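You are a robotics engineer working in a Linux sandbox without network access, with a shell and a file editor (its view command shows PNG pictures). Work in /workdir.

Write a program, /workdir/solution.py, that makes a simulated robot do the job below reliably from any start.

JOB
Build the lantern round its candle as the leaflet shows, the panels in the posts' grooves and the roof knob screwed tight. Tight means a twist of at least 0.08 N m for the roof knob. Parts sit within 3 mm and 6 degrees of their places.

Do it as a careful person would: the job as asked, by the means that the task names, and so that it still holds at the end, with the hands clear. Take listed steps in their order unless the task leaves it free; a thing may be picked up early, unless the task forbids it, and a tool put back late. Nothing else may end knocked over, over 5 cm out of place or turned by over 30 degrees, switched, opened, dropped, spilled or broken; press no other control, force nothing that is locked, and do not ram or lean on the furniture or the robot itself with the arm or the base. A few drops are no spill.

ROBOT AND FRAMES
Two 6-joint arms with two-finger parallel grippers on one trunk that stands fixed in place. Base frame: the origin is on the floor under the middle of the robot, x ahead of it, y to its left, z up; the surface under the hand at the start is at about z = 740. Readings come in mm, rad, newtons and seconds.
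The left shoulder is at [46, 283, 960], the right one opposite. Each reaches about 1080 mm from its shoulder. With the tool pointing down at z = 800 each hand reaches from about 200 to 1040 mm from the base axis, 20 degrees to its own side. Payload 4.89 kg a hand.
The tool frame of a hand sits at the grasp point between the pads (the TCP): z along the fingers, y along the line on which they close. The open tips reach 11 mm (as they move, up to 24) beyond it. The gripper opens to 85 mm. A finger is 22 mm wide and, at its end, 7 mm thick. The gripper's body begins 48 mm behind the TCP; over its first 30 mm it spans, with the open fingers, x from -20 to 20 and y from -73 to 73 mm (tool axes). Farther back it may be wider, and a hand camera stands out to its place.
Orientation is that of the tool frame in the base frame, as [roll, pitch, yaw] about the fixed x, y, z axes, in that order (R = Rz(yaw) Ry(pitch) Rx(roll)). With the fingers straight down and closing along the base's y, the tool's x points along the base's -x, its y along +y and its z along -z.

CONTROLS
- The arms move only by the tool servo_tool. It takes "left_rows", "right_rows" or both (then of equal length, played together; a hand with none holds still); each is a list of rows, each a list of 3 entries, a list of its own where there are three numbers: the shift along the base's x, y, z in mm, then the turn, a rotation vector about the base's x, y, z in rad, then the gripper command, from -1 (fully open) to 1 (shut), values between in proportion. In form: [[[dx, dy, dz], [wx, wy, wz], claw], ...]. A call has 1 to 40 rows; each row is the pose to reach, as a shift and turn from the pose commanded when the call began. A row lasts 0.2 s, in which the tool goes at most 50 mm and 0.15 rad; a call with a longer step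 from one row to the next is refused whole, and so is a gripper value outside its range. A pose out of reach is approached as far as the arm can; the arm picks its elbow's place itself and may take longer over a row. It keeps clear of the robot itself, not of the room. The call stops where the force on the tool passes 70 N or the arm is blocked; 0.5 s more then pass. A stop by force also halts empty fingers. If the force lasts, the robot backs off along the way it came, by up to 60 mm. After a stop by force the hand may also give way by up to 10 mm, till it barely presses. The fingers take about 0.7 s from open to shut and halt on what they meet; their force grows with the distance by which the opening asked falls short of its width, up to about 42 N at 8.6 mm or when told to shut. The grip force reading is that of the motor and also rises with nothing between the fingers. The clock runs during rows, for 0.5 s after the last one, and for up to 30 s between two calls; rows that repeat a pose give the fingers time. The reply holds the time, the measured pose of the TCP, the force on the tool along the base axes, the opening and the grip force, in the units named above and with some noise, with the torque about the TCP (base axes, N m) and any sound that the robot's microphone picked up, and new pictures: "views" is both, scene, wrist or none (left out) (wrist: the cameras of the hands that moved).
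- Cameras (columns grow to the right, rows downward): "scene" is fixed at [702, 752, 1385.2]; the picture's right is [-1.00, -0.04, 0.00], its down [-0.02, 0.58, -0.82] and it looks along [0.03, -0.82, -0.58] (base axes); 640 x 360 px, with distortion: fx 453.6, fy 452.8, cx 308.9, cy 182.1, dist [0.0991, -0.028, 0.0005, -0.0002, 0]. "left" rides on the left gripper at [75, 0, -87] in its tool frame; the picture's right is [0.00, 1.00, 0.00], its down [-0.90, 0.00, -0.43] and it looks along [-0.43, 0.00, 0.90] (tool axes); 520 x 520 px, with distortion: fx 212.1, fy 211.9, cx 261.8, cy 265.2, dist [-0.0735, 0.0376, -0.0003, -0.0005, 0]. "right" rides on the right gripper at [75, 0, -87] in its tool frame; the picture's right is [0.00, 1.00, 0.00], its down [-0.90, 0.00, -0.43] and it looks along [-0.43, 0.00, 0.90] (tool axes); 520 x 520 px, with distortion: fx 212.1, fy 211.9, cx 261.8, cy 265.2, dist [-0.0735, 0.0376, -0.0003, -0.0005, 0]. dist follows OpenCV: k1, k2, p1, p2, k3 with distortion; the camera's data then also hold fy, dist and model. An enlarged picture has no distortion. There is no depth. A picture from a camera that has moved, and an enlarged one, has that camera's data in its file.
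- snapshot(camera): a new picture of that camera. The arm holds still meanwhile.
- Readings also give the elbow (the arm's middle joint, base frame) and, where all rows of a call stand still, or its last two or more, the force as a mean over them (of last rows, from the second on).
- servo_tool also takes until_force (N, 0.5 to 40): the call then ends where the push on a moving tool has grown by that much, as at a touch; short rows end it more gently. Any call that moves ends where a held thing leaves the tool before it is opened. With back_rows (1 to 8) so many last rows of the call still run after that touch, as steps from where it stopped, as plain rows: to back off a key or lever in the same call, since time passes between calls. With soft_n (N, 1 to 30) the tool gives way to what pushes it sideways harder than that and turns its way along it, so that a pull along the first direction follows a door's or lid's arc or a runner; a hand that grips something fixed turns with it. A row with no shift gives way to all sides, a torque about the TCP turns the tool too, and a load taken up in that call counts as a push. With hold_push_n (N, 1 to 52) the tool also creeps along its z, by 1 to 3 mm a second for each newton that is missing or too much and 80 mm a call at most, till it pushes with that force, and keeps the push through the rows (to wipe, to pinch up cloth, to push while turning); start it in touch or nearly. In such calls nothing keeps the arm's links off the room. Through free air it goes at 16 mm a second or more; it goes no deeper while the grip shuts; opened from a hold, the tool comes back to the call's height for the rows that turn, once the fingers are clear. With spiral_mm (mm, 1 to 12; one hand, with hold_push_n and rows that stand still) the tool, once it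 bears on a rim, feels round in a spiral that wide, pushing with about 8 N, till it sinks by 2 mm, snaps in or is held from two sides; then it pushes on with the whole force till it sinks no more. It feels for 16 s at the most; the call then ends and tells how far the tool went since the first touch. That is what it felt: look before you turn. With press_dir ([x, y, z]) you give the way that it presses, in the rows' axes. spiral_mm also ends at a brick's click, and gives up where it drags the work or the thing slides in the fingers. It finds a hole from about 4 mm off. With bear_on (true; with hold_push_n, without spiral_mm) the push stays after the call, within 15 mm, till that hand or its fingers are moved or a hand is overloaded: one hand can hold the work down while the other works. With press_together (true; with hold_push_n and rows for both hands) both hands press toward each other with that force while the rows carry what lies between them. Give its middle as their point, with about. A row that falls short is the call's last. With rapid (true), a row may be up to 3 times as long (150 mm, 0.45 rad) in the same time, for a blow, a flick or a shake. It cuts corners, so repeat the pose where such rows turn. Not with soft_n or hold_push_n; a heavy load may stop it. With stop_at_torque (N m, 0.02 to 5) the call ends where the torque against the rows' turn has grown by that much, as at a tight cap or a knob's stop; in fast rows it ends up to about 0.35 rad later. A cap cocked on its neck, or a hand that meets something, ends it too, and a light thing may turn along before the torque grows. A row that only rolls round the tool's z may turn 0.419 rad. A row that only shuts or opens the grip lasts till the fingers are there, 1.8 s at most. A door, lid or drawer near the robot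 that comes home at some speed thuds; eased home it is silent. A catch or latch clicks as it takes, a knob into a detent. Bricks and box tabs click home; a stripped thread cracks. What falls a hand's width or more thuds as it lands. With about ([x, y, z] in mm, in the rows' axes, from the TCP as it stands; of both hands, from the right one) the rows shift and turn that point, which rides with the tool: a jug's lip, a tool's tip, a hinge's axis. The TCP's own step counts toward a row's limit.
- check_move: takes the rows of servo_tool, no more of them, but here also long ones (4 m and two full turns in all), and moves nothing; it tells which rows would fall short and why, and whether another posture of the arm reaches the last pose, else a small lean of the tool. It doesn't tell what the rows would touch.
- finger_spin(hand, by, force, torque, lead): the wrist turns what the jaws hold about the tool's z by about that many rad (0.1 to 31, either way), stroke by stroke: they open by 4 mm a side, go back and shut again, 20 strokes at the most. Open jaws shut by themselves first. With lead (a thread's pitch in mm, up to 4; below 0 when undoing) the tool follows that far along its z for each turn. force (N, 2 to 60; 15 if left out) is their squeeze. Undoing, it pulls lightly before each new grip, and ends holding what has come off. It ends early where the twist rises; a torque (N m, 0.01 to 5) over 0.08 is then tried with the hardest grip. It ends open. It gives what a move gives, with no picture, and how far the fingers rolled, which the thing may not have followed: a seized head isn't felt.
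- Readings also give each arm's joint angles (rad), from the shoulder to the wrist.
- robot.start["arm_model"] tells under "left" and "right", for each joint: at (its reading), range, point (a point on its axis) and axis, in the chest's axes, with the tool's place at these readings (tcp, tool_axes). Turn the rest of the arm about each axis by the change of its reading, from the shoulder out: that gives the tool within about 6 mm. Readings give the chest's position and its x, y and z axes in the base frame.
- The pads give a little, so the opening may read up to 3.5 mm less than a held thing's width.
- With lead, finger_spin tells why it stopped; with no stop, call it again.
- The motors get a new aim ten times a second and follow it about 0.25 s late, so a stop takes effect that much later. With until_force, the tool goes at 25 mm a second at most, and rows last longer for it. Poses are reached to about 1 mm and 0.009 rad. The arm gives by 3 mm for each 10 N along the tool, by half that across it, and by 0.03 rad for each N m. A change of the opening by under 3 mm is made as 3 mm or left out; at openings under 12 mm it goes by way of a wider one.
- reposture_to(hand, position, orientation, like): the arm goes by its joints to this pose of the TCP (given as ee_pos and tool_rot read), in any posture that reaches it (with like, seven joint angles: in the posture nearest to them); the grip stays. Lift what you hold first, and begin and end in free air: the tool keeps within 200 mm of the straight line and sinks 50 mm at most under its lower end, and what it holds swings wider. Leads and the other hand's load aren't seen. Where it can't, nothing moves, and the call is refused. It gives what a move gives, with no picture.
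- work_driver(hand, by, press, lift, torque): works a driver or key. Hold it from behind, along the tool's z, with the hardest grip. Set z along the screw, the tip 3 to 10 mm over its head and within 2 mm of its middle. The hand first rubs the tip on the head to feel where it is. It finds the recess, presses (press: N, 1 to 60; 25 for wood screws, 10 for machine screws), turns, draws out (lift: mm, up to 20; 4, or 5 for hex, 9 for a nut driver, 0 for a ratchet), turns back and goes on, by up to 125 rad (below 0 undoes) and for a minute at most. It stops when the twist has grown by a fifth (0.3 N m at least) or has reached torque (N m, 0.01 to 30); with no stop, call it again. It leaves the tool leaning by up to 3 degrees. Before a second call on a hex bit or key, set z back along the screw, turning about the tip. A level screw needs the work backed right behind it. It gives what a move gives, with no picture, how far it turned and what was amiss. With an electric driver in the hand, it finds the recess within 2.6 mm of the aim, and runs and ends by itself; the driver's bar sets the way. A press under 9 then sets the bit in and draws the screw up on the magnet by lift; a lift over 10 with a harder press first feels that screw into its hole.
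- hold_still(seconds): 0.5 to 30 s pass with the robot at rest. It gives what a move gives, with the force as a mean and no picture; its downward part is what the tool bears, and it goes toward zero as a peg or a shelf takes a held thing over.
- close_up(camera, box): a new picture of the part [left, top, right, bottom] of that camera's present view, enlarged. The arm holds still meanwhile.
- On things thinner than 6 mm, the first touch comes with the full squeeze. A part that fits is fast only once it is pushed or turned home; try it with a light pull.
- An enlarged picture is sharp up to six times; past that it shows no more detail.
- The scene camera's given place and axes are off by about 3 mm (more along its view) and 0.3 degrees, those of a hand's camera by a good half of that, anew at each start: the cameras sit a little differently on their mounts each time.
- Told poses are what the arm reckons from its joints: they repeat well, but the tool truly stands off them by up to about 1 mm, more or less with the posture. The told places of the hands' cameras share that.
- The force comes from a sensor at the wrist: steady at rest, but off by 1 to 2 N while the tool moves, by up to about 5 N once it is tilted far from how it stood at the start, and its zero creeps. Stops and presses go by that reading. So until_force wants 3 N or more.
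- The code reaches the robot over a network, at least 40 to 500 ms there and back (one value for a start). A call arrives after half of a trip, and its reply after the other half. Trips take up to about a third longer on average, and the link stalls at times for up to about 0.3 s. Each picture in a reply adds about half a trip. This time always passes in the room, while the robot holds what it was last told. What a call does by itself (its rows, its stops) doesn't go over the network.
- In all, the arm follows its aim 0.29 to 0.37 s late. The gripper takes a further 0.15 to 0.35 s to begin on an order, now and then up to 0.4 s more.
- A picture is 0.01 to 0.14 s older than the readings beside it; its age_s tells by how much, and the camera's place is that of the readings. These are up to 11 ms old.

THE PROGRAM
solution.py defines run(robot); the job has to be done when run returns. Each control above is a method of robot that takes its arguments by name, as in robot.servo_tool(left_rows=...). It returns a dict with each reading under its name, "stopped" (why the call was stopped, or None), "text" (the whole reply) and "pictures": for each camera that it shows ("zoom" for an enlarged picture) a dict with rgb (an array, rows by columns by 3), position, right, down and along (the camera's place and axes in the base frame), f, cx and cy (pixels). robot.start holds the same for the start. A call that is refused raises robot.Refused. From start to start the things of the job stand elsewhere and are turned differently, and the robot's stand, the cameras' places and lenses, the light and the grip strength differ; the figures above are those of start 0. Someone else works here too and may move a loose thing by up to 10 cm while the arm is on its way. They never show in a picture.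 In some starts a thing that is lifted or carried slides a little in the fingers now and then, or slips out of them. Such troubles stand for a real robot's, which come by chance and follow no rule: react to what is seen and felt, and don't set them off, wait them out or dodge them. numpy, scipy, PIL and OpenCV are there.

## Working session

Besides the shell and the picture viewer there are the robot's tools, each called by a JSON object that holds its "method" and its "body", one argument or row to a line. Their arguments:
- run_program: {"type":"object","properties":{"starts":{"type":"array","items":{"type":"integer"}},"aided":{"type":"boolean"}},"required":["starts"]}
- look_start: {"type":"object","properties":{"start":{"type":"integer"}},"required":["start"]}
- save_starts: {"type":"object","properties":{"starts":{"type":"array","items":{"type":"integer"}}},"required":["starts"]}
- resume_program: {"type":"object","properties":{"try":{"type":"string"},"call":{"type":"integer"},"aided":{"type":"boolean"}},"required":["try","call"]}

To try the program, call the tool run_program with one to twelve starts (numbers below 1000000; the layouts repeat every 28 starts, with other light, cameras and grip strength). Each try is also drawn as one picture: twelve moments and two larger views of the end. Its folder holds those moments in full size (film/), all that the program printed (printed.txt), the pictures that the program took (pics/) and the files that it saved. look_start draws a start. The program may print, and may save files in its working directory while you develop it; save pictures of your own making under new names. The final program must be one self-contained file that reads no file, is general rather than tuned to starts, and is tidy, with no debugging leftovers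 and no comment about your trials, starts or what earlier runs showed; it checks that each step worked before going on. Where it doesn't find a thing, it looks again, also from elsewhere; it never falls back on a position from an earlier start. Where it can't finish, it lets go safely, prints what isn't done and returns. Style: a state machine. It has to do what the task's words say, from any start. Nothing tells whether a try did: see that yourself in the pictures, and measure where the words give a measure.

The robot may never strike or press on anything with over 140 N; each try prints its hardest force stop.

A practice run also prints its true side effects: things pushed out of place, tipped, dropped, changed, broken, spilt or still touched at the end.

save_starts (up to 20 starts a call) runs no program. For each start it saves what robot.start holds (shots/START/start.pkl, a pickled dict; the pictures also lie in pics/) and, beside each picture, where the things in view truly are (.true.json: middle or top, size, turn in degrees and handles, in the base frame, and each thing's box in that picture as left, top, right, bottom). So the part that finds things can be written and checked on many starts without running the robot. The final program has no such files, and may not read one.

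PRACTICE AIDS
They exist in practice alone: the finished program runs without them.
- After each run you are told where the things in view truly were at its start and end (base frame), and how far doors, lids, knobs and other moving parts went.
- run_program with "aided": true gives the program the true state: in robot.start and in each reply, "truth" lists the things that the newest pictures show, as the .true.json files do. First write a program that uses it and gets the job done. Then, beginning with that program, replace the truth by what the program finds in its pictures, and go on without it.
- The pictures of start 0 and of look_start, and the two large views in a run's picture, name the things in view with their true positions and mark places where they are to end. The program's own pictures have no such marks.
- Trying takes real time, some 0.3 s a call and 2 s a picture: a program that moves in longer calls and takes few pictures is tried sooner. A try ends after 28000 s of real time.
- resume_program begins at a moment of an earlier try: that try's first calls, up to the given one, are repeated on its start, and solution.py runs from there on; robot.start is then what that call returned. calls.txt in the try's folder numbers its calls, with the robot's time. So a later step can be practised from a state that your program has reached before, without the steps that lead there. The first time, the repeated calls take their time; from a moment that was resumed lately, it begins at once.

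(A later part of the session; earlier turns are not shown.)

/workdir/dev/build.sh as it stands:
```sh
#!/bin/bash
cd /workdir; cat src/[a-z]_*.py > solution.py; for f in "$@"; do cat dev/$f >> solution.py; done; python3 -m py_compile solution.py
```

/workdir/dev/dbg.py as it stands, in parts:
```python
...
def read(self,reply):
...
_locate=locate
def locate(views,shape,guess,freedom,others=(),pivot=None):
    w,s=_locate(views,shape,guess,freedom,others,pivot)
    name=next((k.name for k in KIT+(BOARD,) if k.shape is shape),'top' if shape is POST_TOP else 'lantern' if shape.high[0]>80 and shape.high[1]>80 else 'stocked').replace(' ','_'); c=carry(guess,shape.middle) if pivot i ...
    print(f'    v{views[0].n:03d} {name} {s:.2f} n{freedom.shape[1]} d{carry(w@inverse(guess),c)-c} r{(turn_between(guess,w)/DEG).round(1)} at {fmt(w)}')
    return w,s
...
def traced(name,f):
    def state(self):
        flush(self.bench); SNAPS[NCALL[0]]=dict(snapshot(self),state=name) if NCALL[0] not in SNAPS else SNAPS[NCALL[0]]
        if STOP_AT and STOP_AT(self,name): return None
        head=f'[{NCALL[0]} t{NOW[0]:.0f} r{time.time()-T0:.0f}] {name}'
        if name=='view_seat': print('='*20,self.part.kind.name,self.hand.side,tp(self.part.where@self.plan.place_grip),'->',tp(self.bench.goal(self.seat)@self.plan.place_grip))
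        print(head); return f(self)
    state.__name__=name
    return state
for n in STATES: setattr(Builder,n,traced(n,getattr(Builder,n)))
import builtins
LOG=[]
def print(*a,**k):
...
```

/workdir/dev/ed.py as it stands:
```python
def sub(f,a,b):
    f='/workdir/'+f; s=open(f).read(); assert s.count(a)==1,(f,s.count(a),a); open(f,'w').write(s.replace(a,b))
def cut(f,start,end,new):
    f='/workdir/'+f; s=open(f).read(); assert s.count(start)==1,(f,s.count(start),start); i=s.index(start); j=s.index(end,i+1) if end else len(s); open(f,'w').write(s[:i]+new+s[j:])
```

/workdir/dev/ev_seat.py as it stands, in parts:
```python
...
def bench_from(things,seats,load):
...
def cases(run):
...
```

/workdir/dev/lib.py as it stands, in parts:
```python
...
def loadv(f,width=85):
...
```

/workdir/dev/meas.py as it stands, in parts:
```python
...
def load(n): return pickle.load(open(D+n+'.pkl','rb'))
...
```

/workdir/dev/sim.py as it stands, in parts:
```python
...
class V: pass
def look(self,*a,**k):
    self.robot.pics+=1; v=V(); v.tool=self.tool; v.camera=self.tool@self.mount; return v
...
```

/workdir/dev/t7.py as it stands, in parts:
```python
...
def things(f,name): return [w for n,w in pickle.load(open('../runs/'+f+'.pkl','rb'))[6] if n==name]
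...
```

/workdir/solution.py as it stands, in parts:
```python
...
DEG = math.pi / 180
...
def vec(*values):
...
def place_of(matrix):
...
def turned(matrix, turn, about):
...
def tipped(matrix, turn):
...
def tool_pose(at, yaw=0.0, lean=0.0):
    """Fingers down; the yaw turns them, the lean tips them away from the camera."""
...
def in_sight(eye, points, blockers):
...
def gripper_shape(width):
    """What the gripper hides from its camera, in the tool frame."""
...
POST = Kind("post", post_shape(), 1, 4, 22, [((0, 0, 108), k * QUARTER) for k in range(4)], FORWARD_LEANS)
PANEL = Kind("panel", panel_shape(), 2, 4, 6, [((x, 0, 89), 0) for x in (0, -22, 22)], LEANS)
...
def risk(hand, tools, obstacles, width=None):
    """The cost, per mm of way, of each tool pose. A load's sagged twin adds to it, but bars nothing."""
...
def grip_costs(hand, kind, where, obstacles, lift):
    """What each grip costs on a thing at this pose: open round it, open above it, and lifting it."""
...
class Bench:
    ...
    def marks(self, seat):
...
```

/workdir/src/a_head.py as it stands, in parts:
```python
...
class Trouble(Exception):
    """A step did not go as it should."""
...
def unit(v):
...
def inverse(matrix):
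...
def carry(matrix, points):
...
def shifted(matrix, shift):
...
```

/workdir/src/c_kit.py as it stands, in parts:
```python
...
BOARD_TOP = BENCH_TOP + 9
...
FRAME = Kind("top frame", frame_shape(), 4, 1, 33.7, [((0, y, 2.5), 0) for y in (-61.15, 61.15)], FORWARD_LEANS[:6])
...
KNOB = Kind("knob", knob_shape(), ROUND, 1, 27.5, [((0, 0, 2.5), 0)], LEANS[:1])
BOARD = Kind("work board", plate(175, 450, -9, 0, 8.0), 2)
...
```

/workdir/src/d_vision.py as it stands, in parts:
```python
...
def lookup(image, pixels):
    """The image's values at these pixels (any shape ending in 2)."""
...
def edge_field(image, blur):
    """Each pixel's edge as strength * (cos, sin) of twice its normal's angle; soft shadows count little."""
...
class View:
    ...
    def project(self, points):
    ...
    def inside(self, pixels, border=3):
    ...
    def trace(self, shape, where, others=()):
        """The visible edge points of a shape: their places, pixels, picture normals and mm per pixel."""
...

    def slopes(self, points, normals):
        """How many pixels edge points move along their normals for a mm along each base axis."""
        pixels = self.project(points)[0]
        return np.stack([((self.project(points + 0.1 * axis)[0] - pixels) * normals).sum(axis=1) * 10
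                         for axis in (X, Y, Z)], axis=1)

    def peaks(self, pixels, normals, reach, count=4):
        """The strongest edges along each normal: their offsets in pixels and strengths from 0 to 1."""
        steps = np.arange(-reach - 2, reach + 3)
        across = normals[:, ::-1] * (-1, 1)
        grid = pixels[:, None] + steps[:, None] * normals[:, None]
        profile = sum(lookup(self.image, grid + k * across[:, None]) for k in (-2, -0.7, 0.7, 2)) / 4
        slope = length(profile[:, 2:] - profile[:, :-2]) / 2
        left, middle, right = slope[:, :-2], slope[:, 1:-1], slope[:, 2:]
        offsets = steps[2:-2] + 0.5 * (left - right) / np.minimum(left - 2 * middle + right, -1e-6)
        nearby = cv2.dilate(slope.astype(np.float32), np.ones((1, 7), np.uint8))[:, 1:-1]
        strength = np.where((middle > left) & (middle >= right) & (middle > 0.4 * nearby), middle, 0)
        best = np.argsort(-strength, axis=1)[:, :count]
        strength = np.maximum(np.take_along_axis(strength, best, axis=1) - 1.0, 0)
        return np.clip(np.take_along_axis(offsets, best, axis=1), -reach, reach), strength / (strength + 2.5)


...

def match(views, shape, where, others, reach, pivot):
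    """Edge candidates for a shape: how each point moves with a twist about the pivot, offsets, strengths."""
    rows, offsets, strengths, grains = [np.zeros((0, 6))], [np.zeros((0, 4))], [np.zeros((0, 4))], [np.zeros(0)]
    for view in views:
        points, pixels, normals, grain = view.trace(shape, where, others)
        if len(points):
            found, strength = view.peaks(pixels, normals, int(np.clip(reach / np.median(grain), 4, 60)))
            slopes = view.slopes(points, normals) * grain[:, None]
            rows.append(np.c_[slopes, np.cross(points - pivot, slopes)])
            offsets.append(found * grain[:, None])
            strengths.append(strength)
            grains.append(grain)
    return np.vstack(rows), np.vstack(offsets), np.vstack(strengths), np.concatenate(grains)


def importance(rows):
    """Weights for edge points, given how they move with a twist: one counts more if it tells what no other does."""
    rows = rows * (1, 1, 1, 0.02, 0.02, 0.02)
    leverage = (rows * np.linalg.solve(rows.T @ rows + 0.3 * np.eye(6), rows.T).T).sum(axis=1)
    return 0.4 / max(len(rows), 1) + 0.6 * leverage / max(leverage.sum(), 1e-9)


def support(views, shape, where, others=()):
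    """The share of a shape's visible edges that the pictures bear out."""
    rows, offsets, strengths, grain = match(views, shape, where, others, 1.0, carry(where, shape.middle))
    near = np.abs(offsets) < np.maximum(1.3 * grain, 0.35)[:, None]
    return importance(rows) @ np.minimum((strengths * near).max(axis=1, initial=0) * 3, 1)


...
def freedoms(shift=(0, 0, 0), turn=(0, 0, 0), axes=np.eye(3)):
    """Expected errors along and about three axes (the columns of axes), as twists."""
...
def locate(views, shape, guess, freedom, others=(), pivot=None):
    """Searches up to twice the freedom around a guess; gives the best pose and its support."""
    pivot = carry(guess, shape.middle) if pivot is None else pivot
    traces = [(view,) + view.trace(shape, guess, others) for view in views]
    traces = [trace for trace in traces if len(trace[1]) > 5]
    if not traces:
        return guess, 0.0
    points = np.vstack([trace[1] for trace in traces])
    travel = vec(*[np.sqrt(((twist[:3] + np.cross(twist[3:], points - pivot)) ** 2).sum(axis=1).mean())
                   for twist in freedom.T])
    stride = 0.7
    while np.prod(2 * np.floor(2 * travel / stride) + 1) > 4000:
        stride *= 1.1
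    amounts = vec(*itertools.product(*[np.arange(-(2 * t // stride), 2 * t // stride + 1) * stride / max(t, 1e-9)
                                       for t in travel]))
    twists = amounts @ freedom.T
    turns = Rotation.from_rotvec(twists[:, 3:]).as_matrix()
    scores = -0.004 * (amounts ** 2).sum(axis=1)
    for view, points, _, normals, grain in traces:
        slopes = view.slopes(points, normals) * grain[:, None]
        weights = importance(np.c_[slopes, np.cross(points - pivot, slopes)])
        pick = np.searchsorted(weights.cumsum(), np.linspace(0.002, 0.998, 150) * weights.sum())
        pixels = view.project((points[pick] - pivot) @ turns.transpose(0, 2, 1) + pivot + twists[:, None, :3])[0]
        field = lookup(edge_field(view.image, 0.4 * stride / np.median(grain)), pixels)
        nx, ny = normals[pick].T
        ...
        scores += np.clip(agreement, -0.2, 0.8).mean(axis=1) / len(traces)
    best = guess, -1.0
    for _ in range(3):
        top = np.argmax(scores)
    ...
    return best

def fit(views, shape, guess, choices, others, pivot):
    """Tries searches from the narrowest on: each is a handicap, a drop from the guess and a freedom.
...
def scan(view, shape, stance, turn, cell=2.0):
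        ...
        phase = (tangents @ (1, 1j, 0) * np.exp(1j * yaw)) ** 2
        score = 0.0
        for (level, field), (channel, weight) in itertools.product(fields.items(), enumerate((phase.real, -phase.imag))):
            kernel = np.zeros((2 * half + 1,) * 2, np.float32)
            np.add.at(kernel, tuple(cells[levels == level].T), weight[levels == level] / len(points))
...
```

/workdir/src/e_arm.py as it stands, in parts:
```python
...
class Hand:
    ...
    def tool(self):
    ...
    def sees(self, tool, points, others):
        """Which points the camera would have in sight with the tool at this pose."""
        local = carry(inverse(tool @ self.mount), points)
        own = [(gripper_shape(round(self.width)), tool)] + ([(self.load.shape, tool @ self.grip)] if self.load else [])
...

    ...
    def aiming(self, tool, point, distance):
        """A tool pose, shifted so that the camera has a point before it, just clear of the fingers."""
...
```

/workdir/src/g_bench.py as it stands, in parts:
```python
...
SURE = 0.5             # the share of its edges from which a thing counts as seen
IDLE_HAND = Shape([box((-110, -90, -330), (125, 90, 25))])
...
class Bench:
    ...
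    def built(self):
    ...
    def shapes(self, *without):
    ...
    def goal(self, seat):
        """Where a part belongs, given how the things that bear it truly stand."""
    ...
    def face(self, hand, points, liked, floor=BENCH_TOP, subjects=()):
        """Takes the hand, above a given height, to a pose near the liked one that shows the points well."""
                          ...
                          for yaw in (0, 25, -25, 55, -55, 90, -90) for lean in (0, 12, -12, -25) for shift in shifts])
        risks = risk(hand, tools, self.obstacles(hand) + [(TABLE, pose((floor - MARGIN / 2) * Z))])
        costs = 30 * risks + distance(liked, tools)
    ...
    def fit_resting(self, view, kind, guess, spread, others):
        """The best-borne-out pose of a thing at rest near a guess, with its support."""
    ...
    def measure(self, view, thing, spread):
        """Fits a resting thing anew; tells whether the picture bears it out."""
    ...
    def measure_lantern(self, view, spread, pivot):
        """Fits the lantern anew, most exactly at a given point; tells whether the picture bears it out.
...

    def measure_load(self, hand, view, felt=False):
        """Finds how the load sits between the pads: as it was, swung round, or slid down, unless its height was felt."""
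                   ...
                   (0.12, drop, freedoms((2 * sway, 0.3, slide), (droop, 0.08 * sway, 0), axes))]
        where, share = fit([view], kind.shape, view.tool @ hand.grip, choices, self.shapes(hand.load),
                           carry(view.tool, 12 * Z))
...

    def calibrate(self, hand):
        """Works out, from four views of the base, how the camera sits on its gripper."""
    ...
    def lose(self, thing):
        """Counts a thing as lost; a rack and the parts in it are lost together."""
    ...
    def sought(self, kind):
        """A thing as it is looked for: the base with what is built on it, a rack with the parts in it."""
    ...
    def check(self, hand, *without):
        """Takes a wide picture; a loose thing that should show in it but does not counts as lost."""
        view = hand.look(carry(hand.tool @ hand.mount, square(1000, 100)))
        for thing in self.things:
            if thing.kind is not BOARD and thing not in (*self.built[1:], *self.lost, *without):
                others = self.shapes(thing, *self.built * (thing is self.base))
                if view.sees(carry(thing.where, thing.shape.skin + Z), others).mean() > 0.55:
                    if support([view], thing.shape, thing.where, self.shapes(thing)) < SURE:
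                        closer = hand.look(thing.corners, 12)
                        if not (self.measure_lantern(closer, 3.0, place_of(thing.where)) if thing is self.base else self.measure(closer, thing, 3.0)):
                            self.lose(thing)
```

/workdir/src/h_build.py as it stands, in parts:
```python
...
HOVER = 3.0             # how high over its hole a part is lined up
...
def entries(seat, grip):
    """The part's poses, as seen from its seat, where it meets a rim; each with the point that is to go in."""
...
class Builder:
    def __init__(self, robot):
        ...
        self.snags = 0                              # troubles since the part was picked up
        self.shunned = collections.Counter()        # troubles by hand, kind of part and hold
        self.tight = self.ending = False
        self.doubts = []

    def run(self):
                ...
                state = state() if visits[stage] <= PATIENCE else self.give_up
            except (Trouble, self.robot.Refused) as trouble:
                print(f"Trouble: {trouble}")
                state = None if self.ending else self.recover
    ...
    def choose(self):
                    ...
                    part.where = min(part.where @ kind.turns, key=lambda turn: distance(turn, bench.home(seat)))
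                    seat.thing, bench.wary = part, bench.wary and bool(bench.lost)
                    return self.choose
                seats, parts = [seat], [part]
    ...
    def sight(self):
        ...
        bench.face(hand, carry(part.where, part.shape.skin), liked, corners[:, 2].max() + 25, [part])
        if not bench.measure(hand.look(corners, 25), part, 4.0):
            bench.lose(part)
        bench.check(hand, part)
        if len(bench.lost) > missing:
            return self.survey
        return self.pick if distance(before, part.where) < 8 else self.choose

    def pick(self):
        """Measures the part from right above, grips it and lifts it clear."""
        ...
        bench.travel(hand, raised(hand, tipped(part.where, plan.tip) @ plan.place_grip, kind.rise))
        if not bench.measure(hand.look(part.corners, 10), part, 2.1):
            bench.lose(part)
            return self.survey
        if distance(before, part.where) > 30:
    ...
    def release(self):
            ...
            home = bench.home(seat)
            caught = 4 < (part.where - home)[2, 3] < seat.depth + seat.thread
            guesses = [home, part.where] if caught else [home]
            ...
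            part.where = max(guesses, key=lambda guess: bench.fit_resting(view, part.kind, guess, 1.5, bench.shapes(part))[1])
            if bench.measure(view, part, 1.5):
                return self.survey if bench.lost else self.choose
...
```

```bash
cd /workdir; python3 - <<'EOF'
exec(open('dev/ed.py').read())
cut('src/g_bench.py','    def measure_load(','    def calibrate(','''    def fit_load(self, hand, view, give):
        """How the load sits between the pads: as it was, swung round, or slid down by up to about give mm."""
        kind, across = hand.load.kind, unit(view.tool[:3, 1] * (1, 1, 0))
        axes = np.c_[np.cross(across, Z), across, Z]
        sway = float(kind is not KNOB)      # a ball shows no tilt
        droop = 0.06 * (kind is FRAME)      # the frame is held by one rail
        choices = [(0.0, 0, freedoms((0.6, 0.3, 0), (0, 0.005 * sway, 0), axes)),
                   (0.05, 0, freedoms((0.4 if sway else 1.5, 0.3, 0), (0, 0.06 * sway, 0), axes)),
                   (0.05, 0.4 * give, freedoms((0.7 * sway, 0.3, 0.3 * give), (0, 0.015 * sway, 0), axes)),
                   (0.12, 0.4 * give, freedoms((2 * sway, 0.3, 0.3 * give), (droop, 0.08 * sway, 0), axes))]
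        return fit(view, kind.shape, view.tool @ hand.grip, choices, self.shapes(hand.load), carry(view.tool, 12 * Z))

    def measure_load(self, hand, view, felt=False):
        """Fits the load anew. Once its height was felt, only a plain slide overrules that."""
        where, share = self.fit_load(hand, view, hand.load.kind.grasp)
        if felt and (view.tool @ hand.grip - where)[2, 3] < 2.5:
            where, share = self.fit_load(hand, view, 0.0)
        if share < 0.7 * SURE:
            raise Trouble(f"the {hand.load.kind.name} cannot be made out in the fingers")
        hand.grip = inverse(view.tool) @ where
        hand.load.where = hand.tool @ hand.grip

''')
sub('src/g_bench.py','fit(view, kind.shape, view.tool','fit([view], kind.shape, view.tool')
sub('src/h_build.py','''        self.shunned = collections.Counter()        # troubles by hand, kind of part and hold
''','''        self.shunned = collections.Counter()        # troubles by hand, kind of part and hold
        self.sought = []                            # things looked for anew since the last part went in
''')
sub('src/h_build.py','''                    seat.thing, bench.wary = part, bench.wary and bool(bench.lost)
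''','''                    seat.thing, bench.wary, self.sought = part, bench.wary and bool(bench.lost), []
''')
sub('src/h_build.py','''        if not bench.measure(hand.look(corners, 25), part, 4.0):
            bench.lose(part)
        bench.check(hand, part)
        if len(bench.lost) > missing:
            return self.survey
''','''        if not bench.measure(hand.look(corners, 25), part, 4.0):
            self.miss_part()
        bench.check(hand, part, *self.sought)
        if len(bench.lost) > missing:
            self.sought += bench.lost
            return self.survey
''')
sub('src/h_build.py','''        if not bench.measure(hand.look(part.corners, 10), part, 2.1):
            bench.lose(part)
''','''        if not bench.measure(hand.look(part.corners, 10), part, 2.1):
            self.miss_part()
''')
sub('src/h_build.py','''    def pick(self):''','''    def miss_part(self):
        """Has the part looked for anew; if it is missed a second time, it is also come at in another way."""
        self.shunned[self.hand, self.part.kind, self.plan.hold] += self.part in self.sought
        self.sought.append(self.part)
        self.bench.lose(self.part)

    def pick(self):''')
cut('src/h_build.py','''            caught = 4 <''','''            if bench.measure(view, part, 1.5):''','''            rise = (part.where - home)[2, 3]
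            guesses = [home] + [shifted(home, rise * Z)] * (5 < rise < seat.depth + seat.thread)
            view = self.hand.look(np.r_[part.corners, carry(home, part.shape.corners)], 10)
            shares = [bench.fit_resting(view, part.kind, guess, 1.5, bench.shapes(part))[1] for guess in guesses]
            part.where = guesses[-1] if shares[-1] > shares[0] + 0.05 else home
''')
EOF
grep -n "def release" -A22 src/h_build.py
```

```text
281:    def release(self):
282-        """Lets go, draws back and looks where the part has stayed."""
283-        bench, part, seat = self.bench, self.part, self.seat
284-        self.let_go()
285-        if bench.at_seat(seat, part):
286-            home = bench.home(seat)
287-            rise = (part.where - home)[2, 3]
288-            guesses = [home] + [shifted(home, rise * Z)] * (5 < rise < seat.depth + seat.thread)
289-            view = self.hand.look(np.r_[part.corners, carry(home, part.shape.corners)], 10)
290-            shares = [bench.fit_resting(view, part.kind, guess, 1.5, bench.shapes(part))[1] for guess in guesses]
291-            part.where = guesses[-1] if shares[-1] > shares[0] + 0.05 else home
292-            if bench.measure(view, part, 1.5):
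293-                return self.survey if bench.lost else self.choose
294-        elif part.where[2, 3] > BOARD_TOP + 6:
295-            part.where = pose(place_of(part.where) * (1, 1, 0) + BOARD_TOP * Z, yaw_of(part.where) * Z)
296-        bench.lose(part)
297-        return self.survey
298-
299-    def recover(self):
300-        """Draws back, and has the lantern and a part that is no longer held looked for anew."""
301-        bench, hand = self.bench, self.hand
302-        if not bench.base:
303-            return self.begin
```

```bash
cd /workdir; sed -i 's/self\.sought\b\([^(]\)/self.missed\1/g; s/self\.sought$/self.missed/' src/h_build.py; grep -n "sought\|missed" src/h_build.py; awk 'length>120{print FILENAME":"FNR": "$0}' src/*.py
```

```text
37:        self.missed = []                            # things looked for anew since the last part went in
78:                    seat.thing, bench.wary, self.missed = part, bench.wary and bool(bench.lost), []
143:        bench.check(hand, part, *self.missed)
145:            self.missed += bench.lost
150:        """Has the part looked for anew; if it is missed a second time, it is also come at in another way."""
151:        self.shunned[self.hand, self.part.kind, self.plan.hold] += self.part in self.missed
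152:        self.missed.append(self.part)
src/c_kit.py:45:         edges += [(vec(side * x, y - 0.2, z), vec(side * x, y + 0.2, z)) for side in (-1, 1) for y in (-1, -0.4, 0.4, 1)]
src/d_vision.py:222:         for (level, field), (channel, weight) in itertools.product(fields.items(), enumerate((phase.real, -phase.imag))):
src/e_arm.py:118:         return (np.abs(local[:, :2]).max(axis=1) < 1.1 * local[:, 2]) & in_sight(place_of(tool @ self.mount), points, own + others)
src/g_bench.py:49:         return self.room + self.shapes(hand.load) + [(IDLE_HAND, other.tool) for other in self.hands if other is not hand]
src/g_bench.py:93:         tools = np.array([shifted(turned(turned(liked, lean * DEG * liked[:3, 1], centre), yaw * DEG * Z, centre), shift)
src/g_bench.py:196:             self.face(hand, outline, hand.aiming(tool_pose(Z, yaw * DEG, lean * DEG), place_of(top), 300), BOARD_TOP + 160, self.built)
src/g_bench.py:356:                         if not (self.measure_lantern(closer, 3.0, place_of(thing.where)) if thing is self.base else self.measure(closer, thing, 3.0)):
src/h_build.py:106:             return [grip_costs(hand, kind, tipped(part.where, tip), obstacles, kind.lift) + 30 * tip.any() for tip in tips]
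src/h_build.py:113:             tools = [shifted(goal, HOVER * Z) @ entries(seat, grip)[0][0] @ grip for grip in kind.grips.reshape(-1, 4, 4)]
src/h_build.py:124:         liked = hand.aiming(bench.goal(self.seat) @ self.plan.place_grip, middle, 190 + 0.4 * np.ptp(marks, axis=0).max())
```

```bash
cd /workdir; mkdir -p /tmp/src_before && cp src/*.py /tmp/src_before/; python3 - <<'EOF'
exec(open('dev/ed.py').read())
import re
V='src/d_vision.py'
cut(V,'def match(views','def importance','''def match(view, shape, where, others, reach, pivot):
    """Edge candidates for a shape: how each point moves with a twist about the pivot, offsets, strengths."""
    points, pixels, normals, grain = view.trace(shape, where, others)
    if not len(points):
        return np.zeros((0, 6)), np.zeros((0, 4)), np.zeros((0, 4)), grain
    offsets, strengths = view.peaks(pixels, normals, int(np.clip(reach / np.median(grain), 4, 60)))
    return view.leverage(points, normals, grain, pivot), offsets * grain[:, None], strengths, grain


''')
cut(V,'    def slopes(self','    def peaks(','''    def leverage(self, points, normals, grain, pivot):
        """How far (in mm) edge points seem to move along their normals with each part of a twist about a pivot."""
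        pixels = self.project(points)[0]
        slopes = np.stack([((self.project(points + 0.1 * axis)[0] - pixels) * normals).sum(axis=1) * 10 * grain
                           for axis in (X, Y, Z)], axis=1)
        return np.c_[slopes, np.cross(points - pivot, slopes)]

''')
cut(V,'    traces = [(view,)','    travel = vec(','''    points, _, normals, grain = view.trace(shape, guess, others)
    if len(points) <= 5:
        return guess, 0.0
''')
cut(V,'    scores = -0.004','    best = guess, -1.0','''    weights = importance(view.leverage(points, normals, grain, pivot))
    pick = np.searchsorted(weights.cumsum(), np.linspace(0.002, 0.998, 150) * weights.sum())
    pixels = view.project((points[pick] - pivot) @ turns.transpose(0, 2, 1) + pivot + twists[:, None, :3])[0]
    field = lookup(edge_field(view.image, 0.4 * stride / np.median(grain)), pixels)
    nx, ny = normals[pick].T
    agreement = (field[..., 0] * (nx * nx - ny * ny) + field[..., 1] * 2 * nx * ny) * view.inside(pixels)
    scores = np.clip(agreement, -0.2, 0.8).mean(axis=1) - 0.004 * (amounts ** 2).sum(axis=1)
''')
sub(V,'''    leverage = (rows * np.linalg.solve(rows.T @ rows + 0.3 * np.eye(6), rows.T).T).sum(axis=1)
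    return 0.4 / max(len(rows), 1) + 0.6 * leverage / max(leverage.sum(), 1e-9)''','''    say = (rows * np.linalg.solve(rows.T @ rows + 0.3 * np.eye(6), rows.T).T).sum(axis=1)
    return 0.4 / max(len(rows), 1) + 0.6 * say / max(say.sum(), 1e-9)''')
sub(V,'''        score = 0.0
        for (level, field), (channel, weight) in itertools.product(fields.items(), enumerate((phase.real, -phase.imag))):
''','''        score, channels = 0.0, enumerate((phase.real, -phase.imag))
        for (level, field), (channel, weight) in itertools.product(fields.items(), channels):
''')
sub(V,"that the pictures bear out","that the picture bears out")
for f in 'src/d_vision.py','src/g_bench.py','src/h_build.py':
    s=open(f).read(); s=s.replace('([view],','(view,').replace('(views,','(view,'); open(f,'w').write(s)
sub('src/c_kit.py','''        edges += [(vec(side * x, y - 0.2, z), vec(side * x, y + 0.2, z)) for side in (-1, 1) for y in (-1, -0.4, 0.4, 1)]
''','''        for side, y in itertools.product((-1, 1), (-1, -0.4, 0.4, 1)):
            edges.append((vec(side * x, y - 0.2, z), vec(side * x, y + 0.2, z)))
''')
cut('src/e_arm.py','        local = carry(inverse(tool @ self.mount), points)','    def look(','''        camera = tool @ self.mount
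        local = carry(inverse(camera), points)
        own = [(gripper_shape(round(self.width)), tool)] + ([(self.load.shape, tool @ self.grip)] if self.load else [])
        framed = np.abs(local[:, :2]).max(axis=1) < 1.1 * local[:, 2]
        return framed & in_sight(place_of(camera), points, own + others)

''')
G='src/g_bench.py'
sub(G,'''        return self.room + self.shapes(hand.load) + [(IDLE_HAND, other.tool) for other in self.hands if other is not hand]
''','''        idle = [(IDLE_HAND, other.tool) for other in self.hands if other is not hand]
        return self.room + self.shapes(hand.load) + idle
''')
cut(G,'        tools = np.array([shifted(turned(turned(liked','        risks = risk(hand, tools','''        stances = [turned(turned(liked, lean * DEG * liked[:3, 1], centre), yaw * DEG * Z, centre)
                   for yaw in (0, 25, -25, 55, -55, 90, -90) for lean in (0, 12, -12, -25)]
        tools = np.array([shifted(stance, shift) for stance in stances for shift in shifts])
''')
sub(G,'''            self.face(hand, outline, hand.aiming(tool_pose(Z, yaw * DEG, lean * DEG), place_of(top), 300), BOARD_TOP + 160, self.built)
''','''            liked = hand.aiming(tool_pose(Z, yaw * DEG, lean * DEG), place_of(top), 300)
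            self.face(hand, outline, liked, BOARD_TOP + 160, self.built)
''')
cut(G,'        for thing in self.things:\n            if thing.kind is not BOARD and thing not in',None,'''        for thing in self.things:
            if thing.kind is BOARD or thing in (*self.built[1:], *self.lost, *without):
                continue
            others = self.shapes(thing, *self.built * (thing is self.base))
            in_view = view.sees(carry(thing.where, thing.shape.skin + Z), others).mean() > 0.55
            if in_view and support(view, thing.shape, thing.where, self.shapes(thing)) < SURE:
                closer = hand.look(thing.corners, 12)
                if thing is self.base:
                    seen = self.measure_lantern(closer, 3.0, place_of(thing.where))
                else:
                    seen = self.measure(closer, thing, 3.0)
                if not seen:
                    self.lose(thing)
''')
H='src/h_build.py'
sub(H,'''            return [grip_costs(hand, kind, tipped(part.where, tip), obstacles, kind.lift) + 30 * tip.any() for tip in tips]
''','''            return [grip_costs(hand, kind, tipped(part.where, tip), obstacles, kind.lift) + 30 * tip.any()
                    for tip in tips]
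''')
sub(H,'''            tools = [shifted(goal, HOVER * Z) @ entries(seat, grip)[0][0] @ grip for grip in kind.grips.reshape(-1, 4, 4)]
            places += 6 * risk(hand, np.array(tools), obstacles, kind.width).reshape(places.shape)
''','''            tools = np.array([goal @ entries(seat, grip)[0][0] @ grip for grip in kind.grips.reshape(-1, 4, 4)])
            places += 6 * risk(hand, shifted(tools, HOVER * Z), obstacles, kind.width).reshape(places.shape)
''')
sub(H,'''        liked = hand.aiming(bench.goal(self.seat) @ self.plan.place_grip, middle, 190 + 0.4 * np.ptp(marks, axis=0).max())
''','''        span = np.ptp(marks, axis=0).max()
        liked = hand.aiming(bench.goal(self.seat) @ self.plan.place_grip, middle, 190 + 0.4 * span)
''')
sub(H,'self.missed = []                            #','self.missed = []                            #')
sub(H,'''            except (Trouble, self.robot.Refused) as trouble:
''','''            except Exception as trouble:        # also a refused call, or a picture that no fit can use
''')
sub('dev/dbg.py','''def locate(views,shape,guess,freedom,others=(),pivot=None):
    w,s=_locate(views,''','''def locate(view,shape,guess,freedom,others=(),pivot=None):
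    w,s=_locate(view,''')
sub('dev/dbg.py','views[0].n','view.n')
sub('dev/dbg.py',"        print(head); return f(self)\n","""        print(head)
        try: return f(self)
        except Trouble: raise
        except Exception: print(traceback.format_exc()); raise
""")
EOF
awk 'length>120{print FILENAME":"FNR": "$0}' src/*.py; grep -n "views\|\[view\]" src/*.py dev/sim.py; sed -n 30,42p src/h_build.py; dev/build.sh; python3 -m pyflakes solution.py 2>&1 | head; sed -n '/^def locate/,/^def fit/p' src/d_vision.py
```

```text
src/g_bench.py:193:        """Works out, from four views of the base, how the camera sits on its gripper."""
class Builder:
    def __init__(self, robot):
        self.robot, self.bench = robot, Bench(robot)
        self.hand = self.bench.hands[1]
        self.seat = self.part = self.plan = self.origin = None
        self.snags = 0                              # troubles since the part was picked up
        self.shunned = collections.Counter()        # troubles by hand, kind of part and hold
        self.missed = []                            # things looked for anew since the last part went in
        self.tight = self.ending = False
        self.doubts = []

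    def run(self):
        state, visits = self.begin, collections.Counter()
python3.13: No module named pyflakes
def locate(view, shape, guess, freedom, others=(), pivot=None):
    """Searches up to twice the freedom around a guess; gives the best pose and its support."""
    pivot = carry(guess, shape.middle) if pivot is None else pivot
    points, _, normals, grain = view.trace(shape, guess, others)
    if len(points) <= 5:
        return guess, 0.0
    travel = vec(*[np.sqrt(((twist[:3] + np.cross(twist[3:], points - pivot)) ** 2).sum(axis=1).mean())
                   for twist in freedom.T])
    stride = 0.7
    while np.prod(2 * np.floor(2 * travel / stride) + 1) > 4000:
        stride *= 1.1
    amounts = vec(*itertools.product(*[np.arange(-(2 * t // stride), 2 * t // stride + 1) * stride / max(t, 1e-9)
                                       for t in travel]))
    twists = amounts @ freedom.T
    turns = Rotation.from_rotvec(twists[:, 3:]).as_matrix()
    weights = importance(view.leverage(points, normals, grain, pivot))
    pick = np.searchsorted(weights.cumsum(), np.linspace(0.002, 0.998, 150) * weights.sum())
    pixels = view.project((points[pick] - pivot) @ turns.transpose(0, 2, 1) + pivot + twists[:, None, :3])[0]
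    field = lookup(edge_field(view.image, 0.4 * stride / np.median(grain)), pixels)
    nx, ny = normals[pick].T
    agreement = (field[..., 0] * (nx * nx - ny * ny) + field[..., 1] * 2 * nx * ny) * view.inside(pixels)
    scores = np.clip(agreement, -0.2, 0.8).mean(axis=1) - 0.004 * (amounts ** 2).sum(axis=1)
    best = guess, -1.0
    for _ in range(3):
        top = np.argmax(scores)
        if scores[top] > -np.inf:
            found = refine(view, shape, guess, freedom, others, max(1.2, stride), pivot, amounts[top])
            best = max(best, (found, support(view, shape, found, others)), key=lambda fit: fit[1])
            scores[length((amounts - amounts[top]) * travel) < 1.8 * stride] = -np.inf
    return best


def fit(view, shape, guess, choices, others, pivot):
```

```bash
cd /workdir; sed -i 's/key=lambda fit: fit\[1\])/key=lambda result: result[1])/' src/d_vision.py; dev/build.sh; cat > dev/lint.py <<'EOF'
import ast,builtins,sys,symtable,re
src=open('/workdir/solution.py').read(); t=symtable.symtable(src,'s','exec'); top={s.get_name() for s in t.get_symbols() if s.is_assigned() or s.is_imported() or s.is_namespace()}
def walk(tb):
    for s in tb.get_symbols():
        if s.is_global() and s.is_referenced() and s.get_name() not in top and not hasattr(builtins,s.get_name()): print('undefined',s.get_name(),tb.get_name())
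        if tb.get_type()=='function' and s.is_local() and not s.is_referenced() and s.get_name() not in('_','self') and not any(s.get_name() in [x.get_name() for x in c.get_symbols()] for c in tb.get_children()): print('unused local',s.get_name(),tb.get_name())
    for c in tb.get_children(): walk(c)
walk(t)
for n in sorted(top|{x.name for x in ast.walk(ast.parse(src)) if isinstance(x,ast.FunctionDef)}):
    if len(re.findall(r'\b'+n+r'\b',src))<2: print('unused',n)
print(len(src.split('\n')),'lines; longest',max(map(len,src.split('\n'))))
EOF
python3 dev/lint.py
cat > dev/ev5.py <<'EOF'
exec(open('/workdir/dev/ev_seat.py').read().split("def methods")[0])
for run,ns in ('023_start86',(52,61,70,96)),('023_start89',(36,62,151)),('023_start94',(35,52)),('022_start56',(137,)):
    run='/workdir/runs/'+run
    for a,b in cases(run):
        n=a['npic']+1
        if n not in ns: continue
        d=pickle.load(open(f'{run}/v{n:03d}.pkl','rb')); view=loadv(f'{run}/v{n:03d}.pkl'); view.blockers=[(gripper_shape(round(d[5])),view.tool)]
        B=bench_from(a['things'],a['seats'],None); part=B.things[a['part']]; part.where=d[6][a['part']][1]; seat=B.seats[a['seat']]
        g=B.goal(seat); h=H(); h.load=part; h.grip=inverse(view.tool)@part.where; h.tool=view.tool; w=part.where; t0=time.time()
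        B.measure_load(h,view,felt=part.kind in(POST,PANEL,KNOB)); t1=time.time()
        ok=B.measure_lantern(view,.7,B.marks(seat).mean(axis=0))
        print(run[-2:],n,part.kind.name,ok,place_of(B.goal(seat)-g),place_of(part.where-w),'%.1f %.1f'%(t1-t0,time.time()-t1))
EOF
python3 dev/ev5.py
```

```text
unused local .0 genexpr
unused local hollow __init__
unused local name gathered
unused local matrix quarters
unused local .0 genexpr
unused local normals leverage
unused local grain leverage
unused local pixels leverage
unused local .0 genexpr
unused local .0 genexpr
unused local elbow posture
unused local .0 genexpr
unused local .0 genexpr
unused local without shapes
unused local centre face
unused local shifts face
unused local view fit_grooves
unused local where fit_grooves
unused local others fit_grooves
unused local footprint vacant
unused local .0 genexpr
unused local .0 genexpr
unused local .0 genexpr
unused local kinds lose
unused local spared lose
unused local .0 genexpr
unused local .0 genexpr
unused local racks sought
unused local .0 genexpr
unused local .0 genexpr
unused local .0 genexpr
unused local .0 genexpr
unused local obstacles picks
unused local .0 genexpr
unused local aside sound
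unused local .0 genexpr
1633 lines; longest 120
86 52 post True [-0.19 -0.19  0.  ] [ 0.23 -0.06 -0.  ] 0.2 0.5
86 61 post True [-0.48 -0.13  0.  ] [-0.18  0.08  0.  ] 0.2 0.5
86 70 post True [ 0.2  -0.38  0.  ] [ 0.02 -0.16  0.  ] 0.7 0.6
86 96 post True [-0.11 -0.71  0.  ] [-0.09 -0.06  0.  ] 0.2 0.6
89 36 dish True [0.72 0.25 0.  ] [ 0.27 -0.09 -0.  ] 0.5 0.2
89 62 dish True [0.06 0.1  0.  ] [-0.63 -0.12  0.71] 0.7 0.1
89 151 panel True [0.08 1.37 0.  ] [ 0.1   1.9  -3.32] 0.5 1.7
94 35 dish True [0.34 0.27 0.  ] [-0.06 -0.05 -0.  ] 0.4 0.2
94 52 post True [-0.35  0.15  0.  ] [-0.01 -0.19 -0.  ] 0.9 0.5
56 137 top frame True [ 0.29 -0.08  0.  ] [-0.06 -0.15 -0.  ] 0.1 1.7
```

```bash
cd /workdir; dev/build.sh dbg.py; cp solution.py /tmp/good_024.py
```

```text
(no output)
```

{"method": "run_program", "body": {
  "starts": [96,97,98,99,100,101,102,103,104,105,106,107]
}}

```text
start 96: the program ran to its end; ended at 142 s after 75 calls; force stops 0; side effects: none; picture: runs/024_start96/film.png
truly, at the start (base frame, mm): candle dish middle [865.0, -251.0, 757.0], turned -3.0 degrees; pillar candle middle [849.0, -330.0, 787.0], turned 88.0 degrees; corner post middle [852.0, 163.0, 823.0], turned -90.0 degrees; crossed panel middle [770.0, 300.0, 810.0], turned -90.0 degrees; corner post middle [852.0, 97.0, 823.0], turned -180.0 degrees; crossed panel middle [820.0, 300.0, 810.0], turned -90.0 degrees; corner post middle [918.0, 163.0, 823.0], turned 0.0 degrees; crossed panel middle [870.0, 300.0, 810.0], turned -90.0 degrees; corner post middle [918.0, 97.0, 823.0], turned -90.0 degrees; crossed panel middle [920.0, 300.0, 810.0], turned -90.0 degrees; top frame middle [718.0, 127.0, 758.0], turned -90.0 degrees; lantern roof middle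 [725.0, -255.0, 792.0], turned -90.0 degrees; cupola dome middle [943.0, -403.0, 756.0], turned -10.0 degrees; roof knob middle [770.0, -394.0, 762.0], turned 29.0 degrees; lantern base middle [775.0, -65.0, 764.0], turned -90.0 degrees; lantern work board middle [785.0, -65.0, 754.0], turned -90.0 degrees
truly, at the end (base frame, mm): candle dish middle [775.0, -65.0, 781.0], turned 76.0 degrees; pillar candle middle [849.0, -330.0, 787.0], turned 88.0 degrees; corner post middle [852.0, 163.0, 823.0], turned -90.0 degrees; crossed panel middle [770.0, 300.0, 810.0], turned -90.0 degrees; corner post middle [852.0, 97.0, 823.0], turned 180.0 degrees; crossed panel middle [820.0, 300.0, 810.0], turned -90.0 degrees; corner post middle [918.0, 163.0, 823.0], turned 0.0 degrees; crossed panel middle [870.0, 300.0, 810.0], turned -90.0 degrees; corner post middle [918.0, 97.0, 823.0], turned -90.0 degrees; crossed panel middle [920.0, 300.0, 810.0], turned -90.0 degrees; top frame middle [718.0, 127.0, 758.0], turned -90.0 degrees; lantern roof middle [725.0, -255.0, 792.0], turned -90.0 degrees; cupola dome middle [943.0, -403.0, 756.0], turned -10.0 degrees; roof knob middle [770.0, -394.0, 762.0], turned 28.0 degrees
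~~~~~^~~~~~~~~~~~~~~~~~~~~~~~~~~~~~~~~~~~~~~
TypeError: can't multiply sequence by non-int of type 'numpy.bool'

Trouble: can't multiply sequence by non-int of type 'numpy.bool'
Traceback (most recent call last):
  File "solution.py", line 1735, in state
    try: return f(self)
                ~^^^^^^
  File "solution.py", line 1553, in release
    guesses = [home] + [shifted(home, rise * Z)] * (5 < rise < seat.depth + seat.thread)
                       ~~~~~~~~~~~~~~~~~~~~~~~~~~^~~~~~~~~~~~~~~~~~~~~~~~~~~~~~~~~~~~~~~
TypeError: can't multiply sequence by non-int of type 'numpy.bool'

Trouble: can't multiply sequence by non-int of type 'numpy.bool'
Traceback (most recent call last):
  File "solution.py", line 1735, in state
    try: return f(self)
                ~^^^^^^
  File "solution.py", line 1553, in release
    guesses = [home] + [shifted(home, rise * Z)] * (5 < rise < seat.depth + seat.thread)
                       ~~~~~~~~~~~~~~~~~~~~~~~~~~^~~~~~~~~~~~~~~~~~~~~~~~~~~~~~~~~~~~~~~
TypeError: can't multiply sequence by non-int of type 'numpy.bool'

Trouble: can't multiply sequence by non-int of type 'numpy.bool'
Traceback (most recent call last):
  File "solution.py", line 1735, in state
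    try: return f(self)
                ~^^^^^^
  File "solution.py", line 1553, in release
    guesses = [home] + [shifted(home, rise * Z)] * (5 < rise < seat.depth + seat.thread)
                       ~~~~~~~~~~~~~~~~~~~~~~~~~~^~~~~~~~~~~~~~~~~~~~~~~~~~~~~~~~~~~~~~~
TypeError: can't multiply sequence by non-int of type 'numpy.bool'

Trouble: can't multiply sequence by non-int of type 'numpy.bool'
Traceback (most recent call last):
  File "solution.py", line 1735, in state
    try: return f(self)
                ~^^^^^^
  File "solution.py", line 1553, in release
    guesses = [home] + [shifted(home, rise * Z)] * (5 < rise < seat.depth + seat.thread)
                       ~~~~~~~~~~~~~~~~~~~~~~~~~~^~~~~~~~~~~~~~~~~~~~~~~~~~~~~~~~~~~~~~~
TypeError: can't multiply sequence by non-int of type 'numpy.bool'

Trouble: can't multiply sequence by non-int of type 'numpy.bool'
Not done: dish not in its place; candle not in its place; post not in its place; post not in its place; post not in its place; post not in its place; panel not in its place; panel not in its place; panel not in its place; panel not in its place; top frame not in its place; roof not in its place; dome not in its place; knob not in its place; roof knob not tight
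END 75 calls 35 pics t142 r321 built 1

start 97: the program ran to its end; ended at 157 s after 74 calls; force stops 0; side effects: none; picture: runs/024_start97/film.png
truly, at the start (base frame, mm): candle dish middle [622.0, -37.0, 757.0], turned 85.0 degrees; pillar candle middle [745.0, -352.0, 787.0], turned 176.0 degrees; corner post middle [852.0, 263.0, 823.0], turned -90.0 degrees; crossed panel middle [770.0, 400.0, 810.0], turned -90.0 degrees; corner post middle [852.0, 197.0, 823.0], turned -180.0 degrees; crossed panel middle [820.0, 400.0, 810.0], turned -90.0 degrees; corner post middle [918.0, 263.0, 823.0], turned 0.0 degrees; crossed panel middle [870.0, 400.0, 810.0], turned -90.0 degrees; corner post middle [918.0, 197.0, 823.0], turned -90.0 degrees; crossed panel middle [920.0, 400.0, 810.0], turned -90.0 degrees; top frame middle [718.0, 227.0, 758.0], turned -90.0 degrees; lantern roof middle [725.0, -155.0, 792.0], turned -90.0 degrees; cupola dome middle [876.0, -223.0, 756.0], turned 36.0 degrees; roof knob middle [940.0, -298.0, 762.0], turned -44.0 degrees; lantern base middle [775.0, 35.0, 764.0], turned -90.0 degrees; lantern work board middle [785.0, 35.0, 754.0], turned -90.0 degrees
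truly, at the end (base frame, mm): candle dish middle [775.0, 36.0, 781.0], turned 105.0 degrees; pillar candle middle [745.0, -352.0, 787.0], turned 176.0 degrees; corner post middle [852.0, 263.0, 823.0], turned -90.0 degrees; crossed panel middle [770.0, 400.0, 810.0], turned -90.0 degrees; corner post middle [852.0, 197.0, 823.0], turned -180.0 degrees; crossed panel middle [820.0, 400.0, 810.0], turned -90.0 degrees; corner post middle [918.0, 263.0, 823.0], turned 0.0 degrees; crossed panel middle [870.0, 400.0, 810.0], turned -90.0 degrees; corner post middle [918.0, 197.0, 823.0], turned -90.0 degrees; crossed panel middle [920.0, 400.0, 810.0], turned -90.0 degrees; top frame middle [718.0, 227.0, 758.0], turned -90.0 degrees; lantern roof middle [725.0, -155.0, 792.0], turned -90.0 degrees; cupola dome middle [876.0, -223.0, 756.0], turned 36.0 degrees; roof knob middle [940.0, -298.0, 762.0], turned -44.0 degrees
~~~~~^~~~~~~~~~~~~~~~~~~~~~~~~~~~~~~~~~~~~~~
TypeError: can't multiply sequence by non-int of type 'numpy.bool'

Trouble: can't multiply sequence by non-int of type 'numpy.bool'
Traceback (most recent call last):
  File "solution.py", line 1735, in state
    try: return f(self)
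                ~^^^^^^
  File "solution.py", line 1553, in release
    guesses = [home] + [shifted(home, rise * Z)] * (5 < rise < seat.depth + seat.thread)
                       ~~~~~~~~~~~~~~~~~~~~~~~~~~^~~~~~~~~~~~~~~~~~~~~~~~~~~~~~~~~~~~~~~
TypeError: can't multiply sequence by non-int of type 'numpy.bool'

Trouble: can't multiply sequence by non-int of type 'numpy.bool'
Traceback (most recent call last):
  File "solution.py", line 1735, in state
    try: return f(self)
                ~^^^^^^
  File "solution.py", line 1553, in release
    guesses = [home] + [shifted(home, rise * Z)] * (5 < rise < seat.depth + seat.thread)
                       ~~~~~~~~~~~~~~~~~~~~~~~~~~^~~~~~~~~~~~~~~~~~~~~~~~~~~~~~~~~~~~~~~
TypeError: can't multiply sequence by non-int of type 'numpy.bool'

Trouble: can't multiply sequence by non-int of type 'numpy.bool'
Traceback (most recent call last):
  File "solution.py", line 1735, in state
    try: return f(self)
                ~^^^^^^
  File "solution.py", line 1553, in release
    guesses = [home] + [shifted(home, rise * Z)] * (5 < rise < seat.depth + seat.thread)
                       ~~~~~~~~~~~~~~~~~~~~~~~~~~^~~~~~~~~~~~~~~~~~~~~~~~~~~~~~~~~~~~~~~
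TypeError: can't multiply sequence by non-int of type 'numpy.bool'

Trouble: can't multiply sequence by non-int of type 'numpy.bool'
Traceback (most recent call last):
  File "solution.py", line 1735, in state
    try: return f(self)
                ~^^^^^^
  File "solution.py", line 1553, in release
    guesses = [home] + [shifted(home, rise * Z)] * (5 < rise < seat.depth + seat.thread)
                       ~~~~~~~~~~~~~~~~~~~~~~~~~~^~~~~~~~~~~~~~~~~~~~~~~~~~~~~~~~~~~~~~~
TypeError: can't multiply sequence by non-int of type 'numpy.bool'

Trouble: can't multiply sequence by non-int of type 'numpy.bool'
Not done: dish not in its place; candle not in its place; post not in its place; post not in its place; post not in its place; post not in its place; panel not in its place; panel not in its place; panel not in its place; panel not in its place; top frame not in its place; roof not in its place; dome not in its place; knob not in its place; roof knob not tight
END 74 calls 35 pics t157 r339 built 1

start 98: the program ran to its end; ended at 156 s after 81 calls; force stops 0; side effects: none; picture: runs/024_start98/film.png
truly, at the start (base frame, mm): candle dish middle [954.0, -268.0, 757.0], turned 82.0 degrees; pillar candle middle [851.0, -368.0, 787.0], turned -43.0 degrees; corner post middle [852.0, 263.0, 823.0], turned -90.0 degrees; crossed panel middle [770.0, 400.0, 810.0], turned -90.0 degrees; corner post middle [852.0, 197.0, 823.0], turned -180.0 degrees; crossed panel middle [820.0, 400.0, 810.0], turned -90.0 degrees; corner post middle [918.0, 263.0, 823.0], turned 0.0 degrees; crossed panel middle [870.0, 400.0, 810.0], turned -90.0 degrees; corner post middle [918.0, 197.0, 823.0], turned -90.0 degrees; crossed panel middle [920.0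, 400.0, 810.0], turned -90.0 degrees; top frame middle [718.0, 227.0, 758.0], turned -90.0 degrees; lantern roof middle [725.0, -155.0, 792.0], turned -90.0 degrees; cupola dome middle [736.0, -350.0, 756.0], turned 4.0 degrees; roof knob middle [733.0, -269.0, 762.0], turned 114.0 degrees
truly, at the end (base frame, mm): candle dish middle [775.0, 35.0, 781.0], turned 82.0 degrees; pillar candle middle [851.0, -368.0, 787.0], turned -43.0 degrees; corner post middle [852.0, 263.0, 823.0], turned -90.0 degrees; crossed panel middle [770.0, 400.0, 810.0], turned -90.0 degrees; corner post middle [852.0, 197.0, 823.0], turned 180.0 degrees; crossed panel middle [820.0, 400.0, 810.0], turned -90.0 degrees; corner post middle [918.0, 263.0, 823.0], turned 0.0 degrees; crossed panel middle [870.0, 400.0, 810.0], turned -90.0 degrees; corner post middle [918.0, 197.0, 823.0], turned -90.0 degrees; crossed panel middle [920.0, 400.0, 810.0], turned -90.0 degrees; top frame middle [718.0, 227.0, 758.0], turned -90.0 degrees; lantern roof middle [725.0, -155.0, 792.0], turned -90.0 degrees; cupola dome middle [736.0, -350.0, 756.0], turned 4.0 degrees; roof knob middle [733.0, -269.0, 762.0], turned 114.0 degrees
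~~~~~^~~~~~~~~~~~~~~~~~~~~~~~~~~~~~~~~~~~~~~
TypeError: can't multiply sequence by non-int of type 'numpy.bool'

Trouble: can't multiply sequence by non-int of type 'numpy.bool'
Traceback (most recent call last):
  File "solution.py", line 1735, in state
    try: return f(self)
                ~^^^^^^
  File "solution.py", line 1553, in release
    guesses = [home] + [shifted(home, rise * Z)] * (5 < rise < seat.depth + seat.thread)
                       ~~~~~~~~~~~~~~~~~~~~~~~~~~^~~~~~~~~~~~~~~~~~~~~~~~~~~~~~~~~~~~~~~
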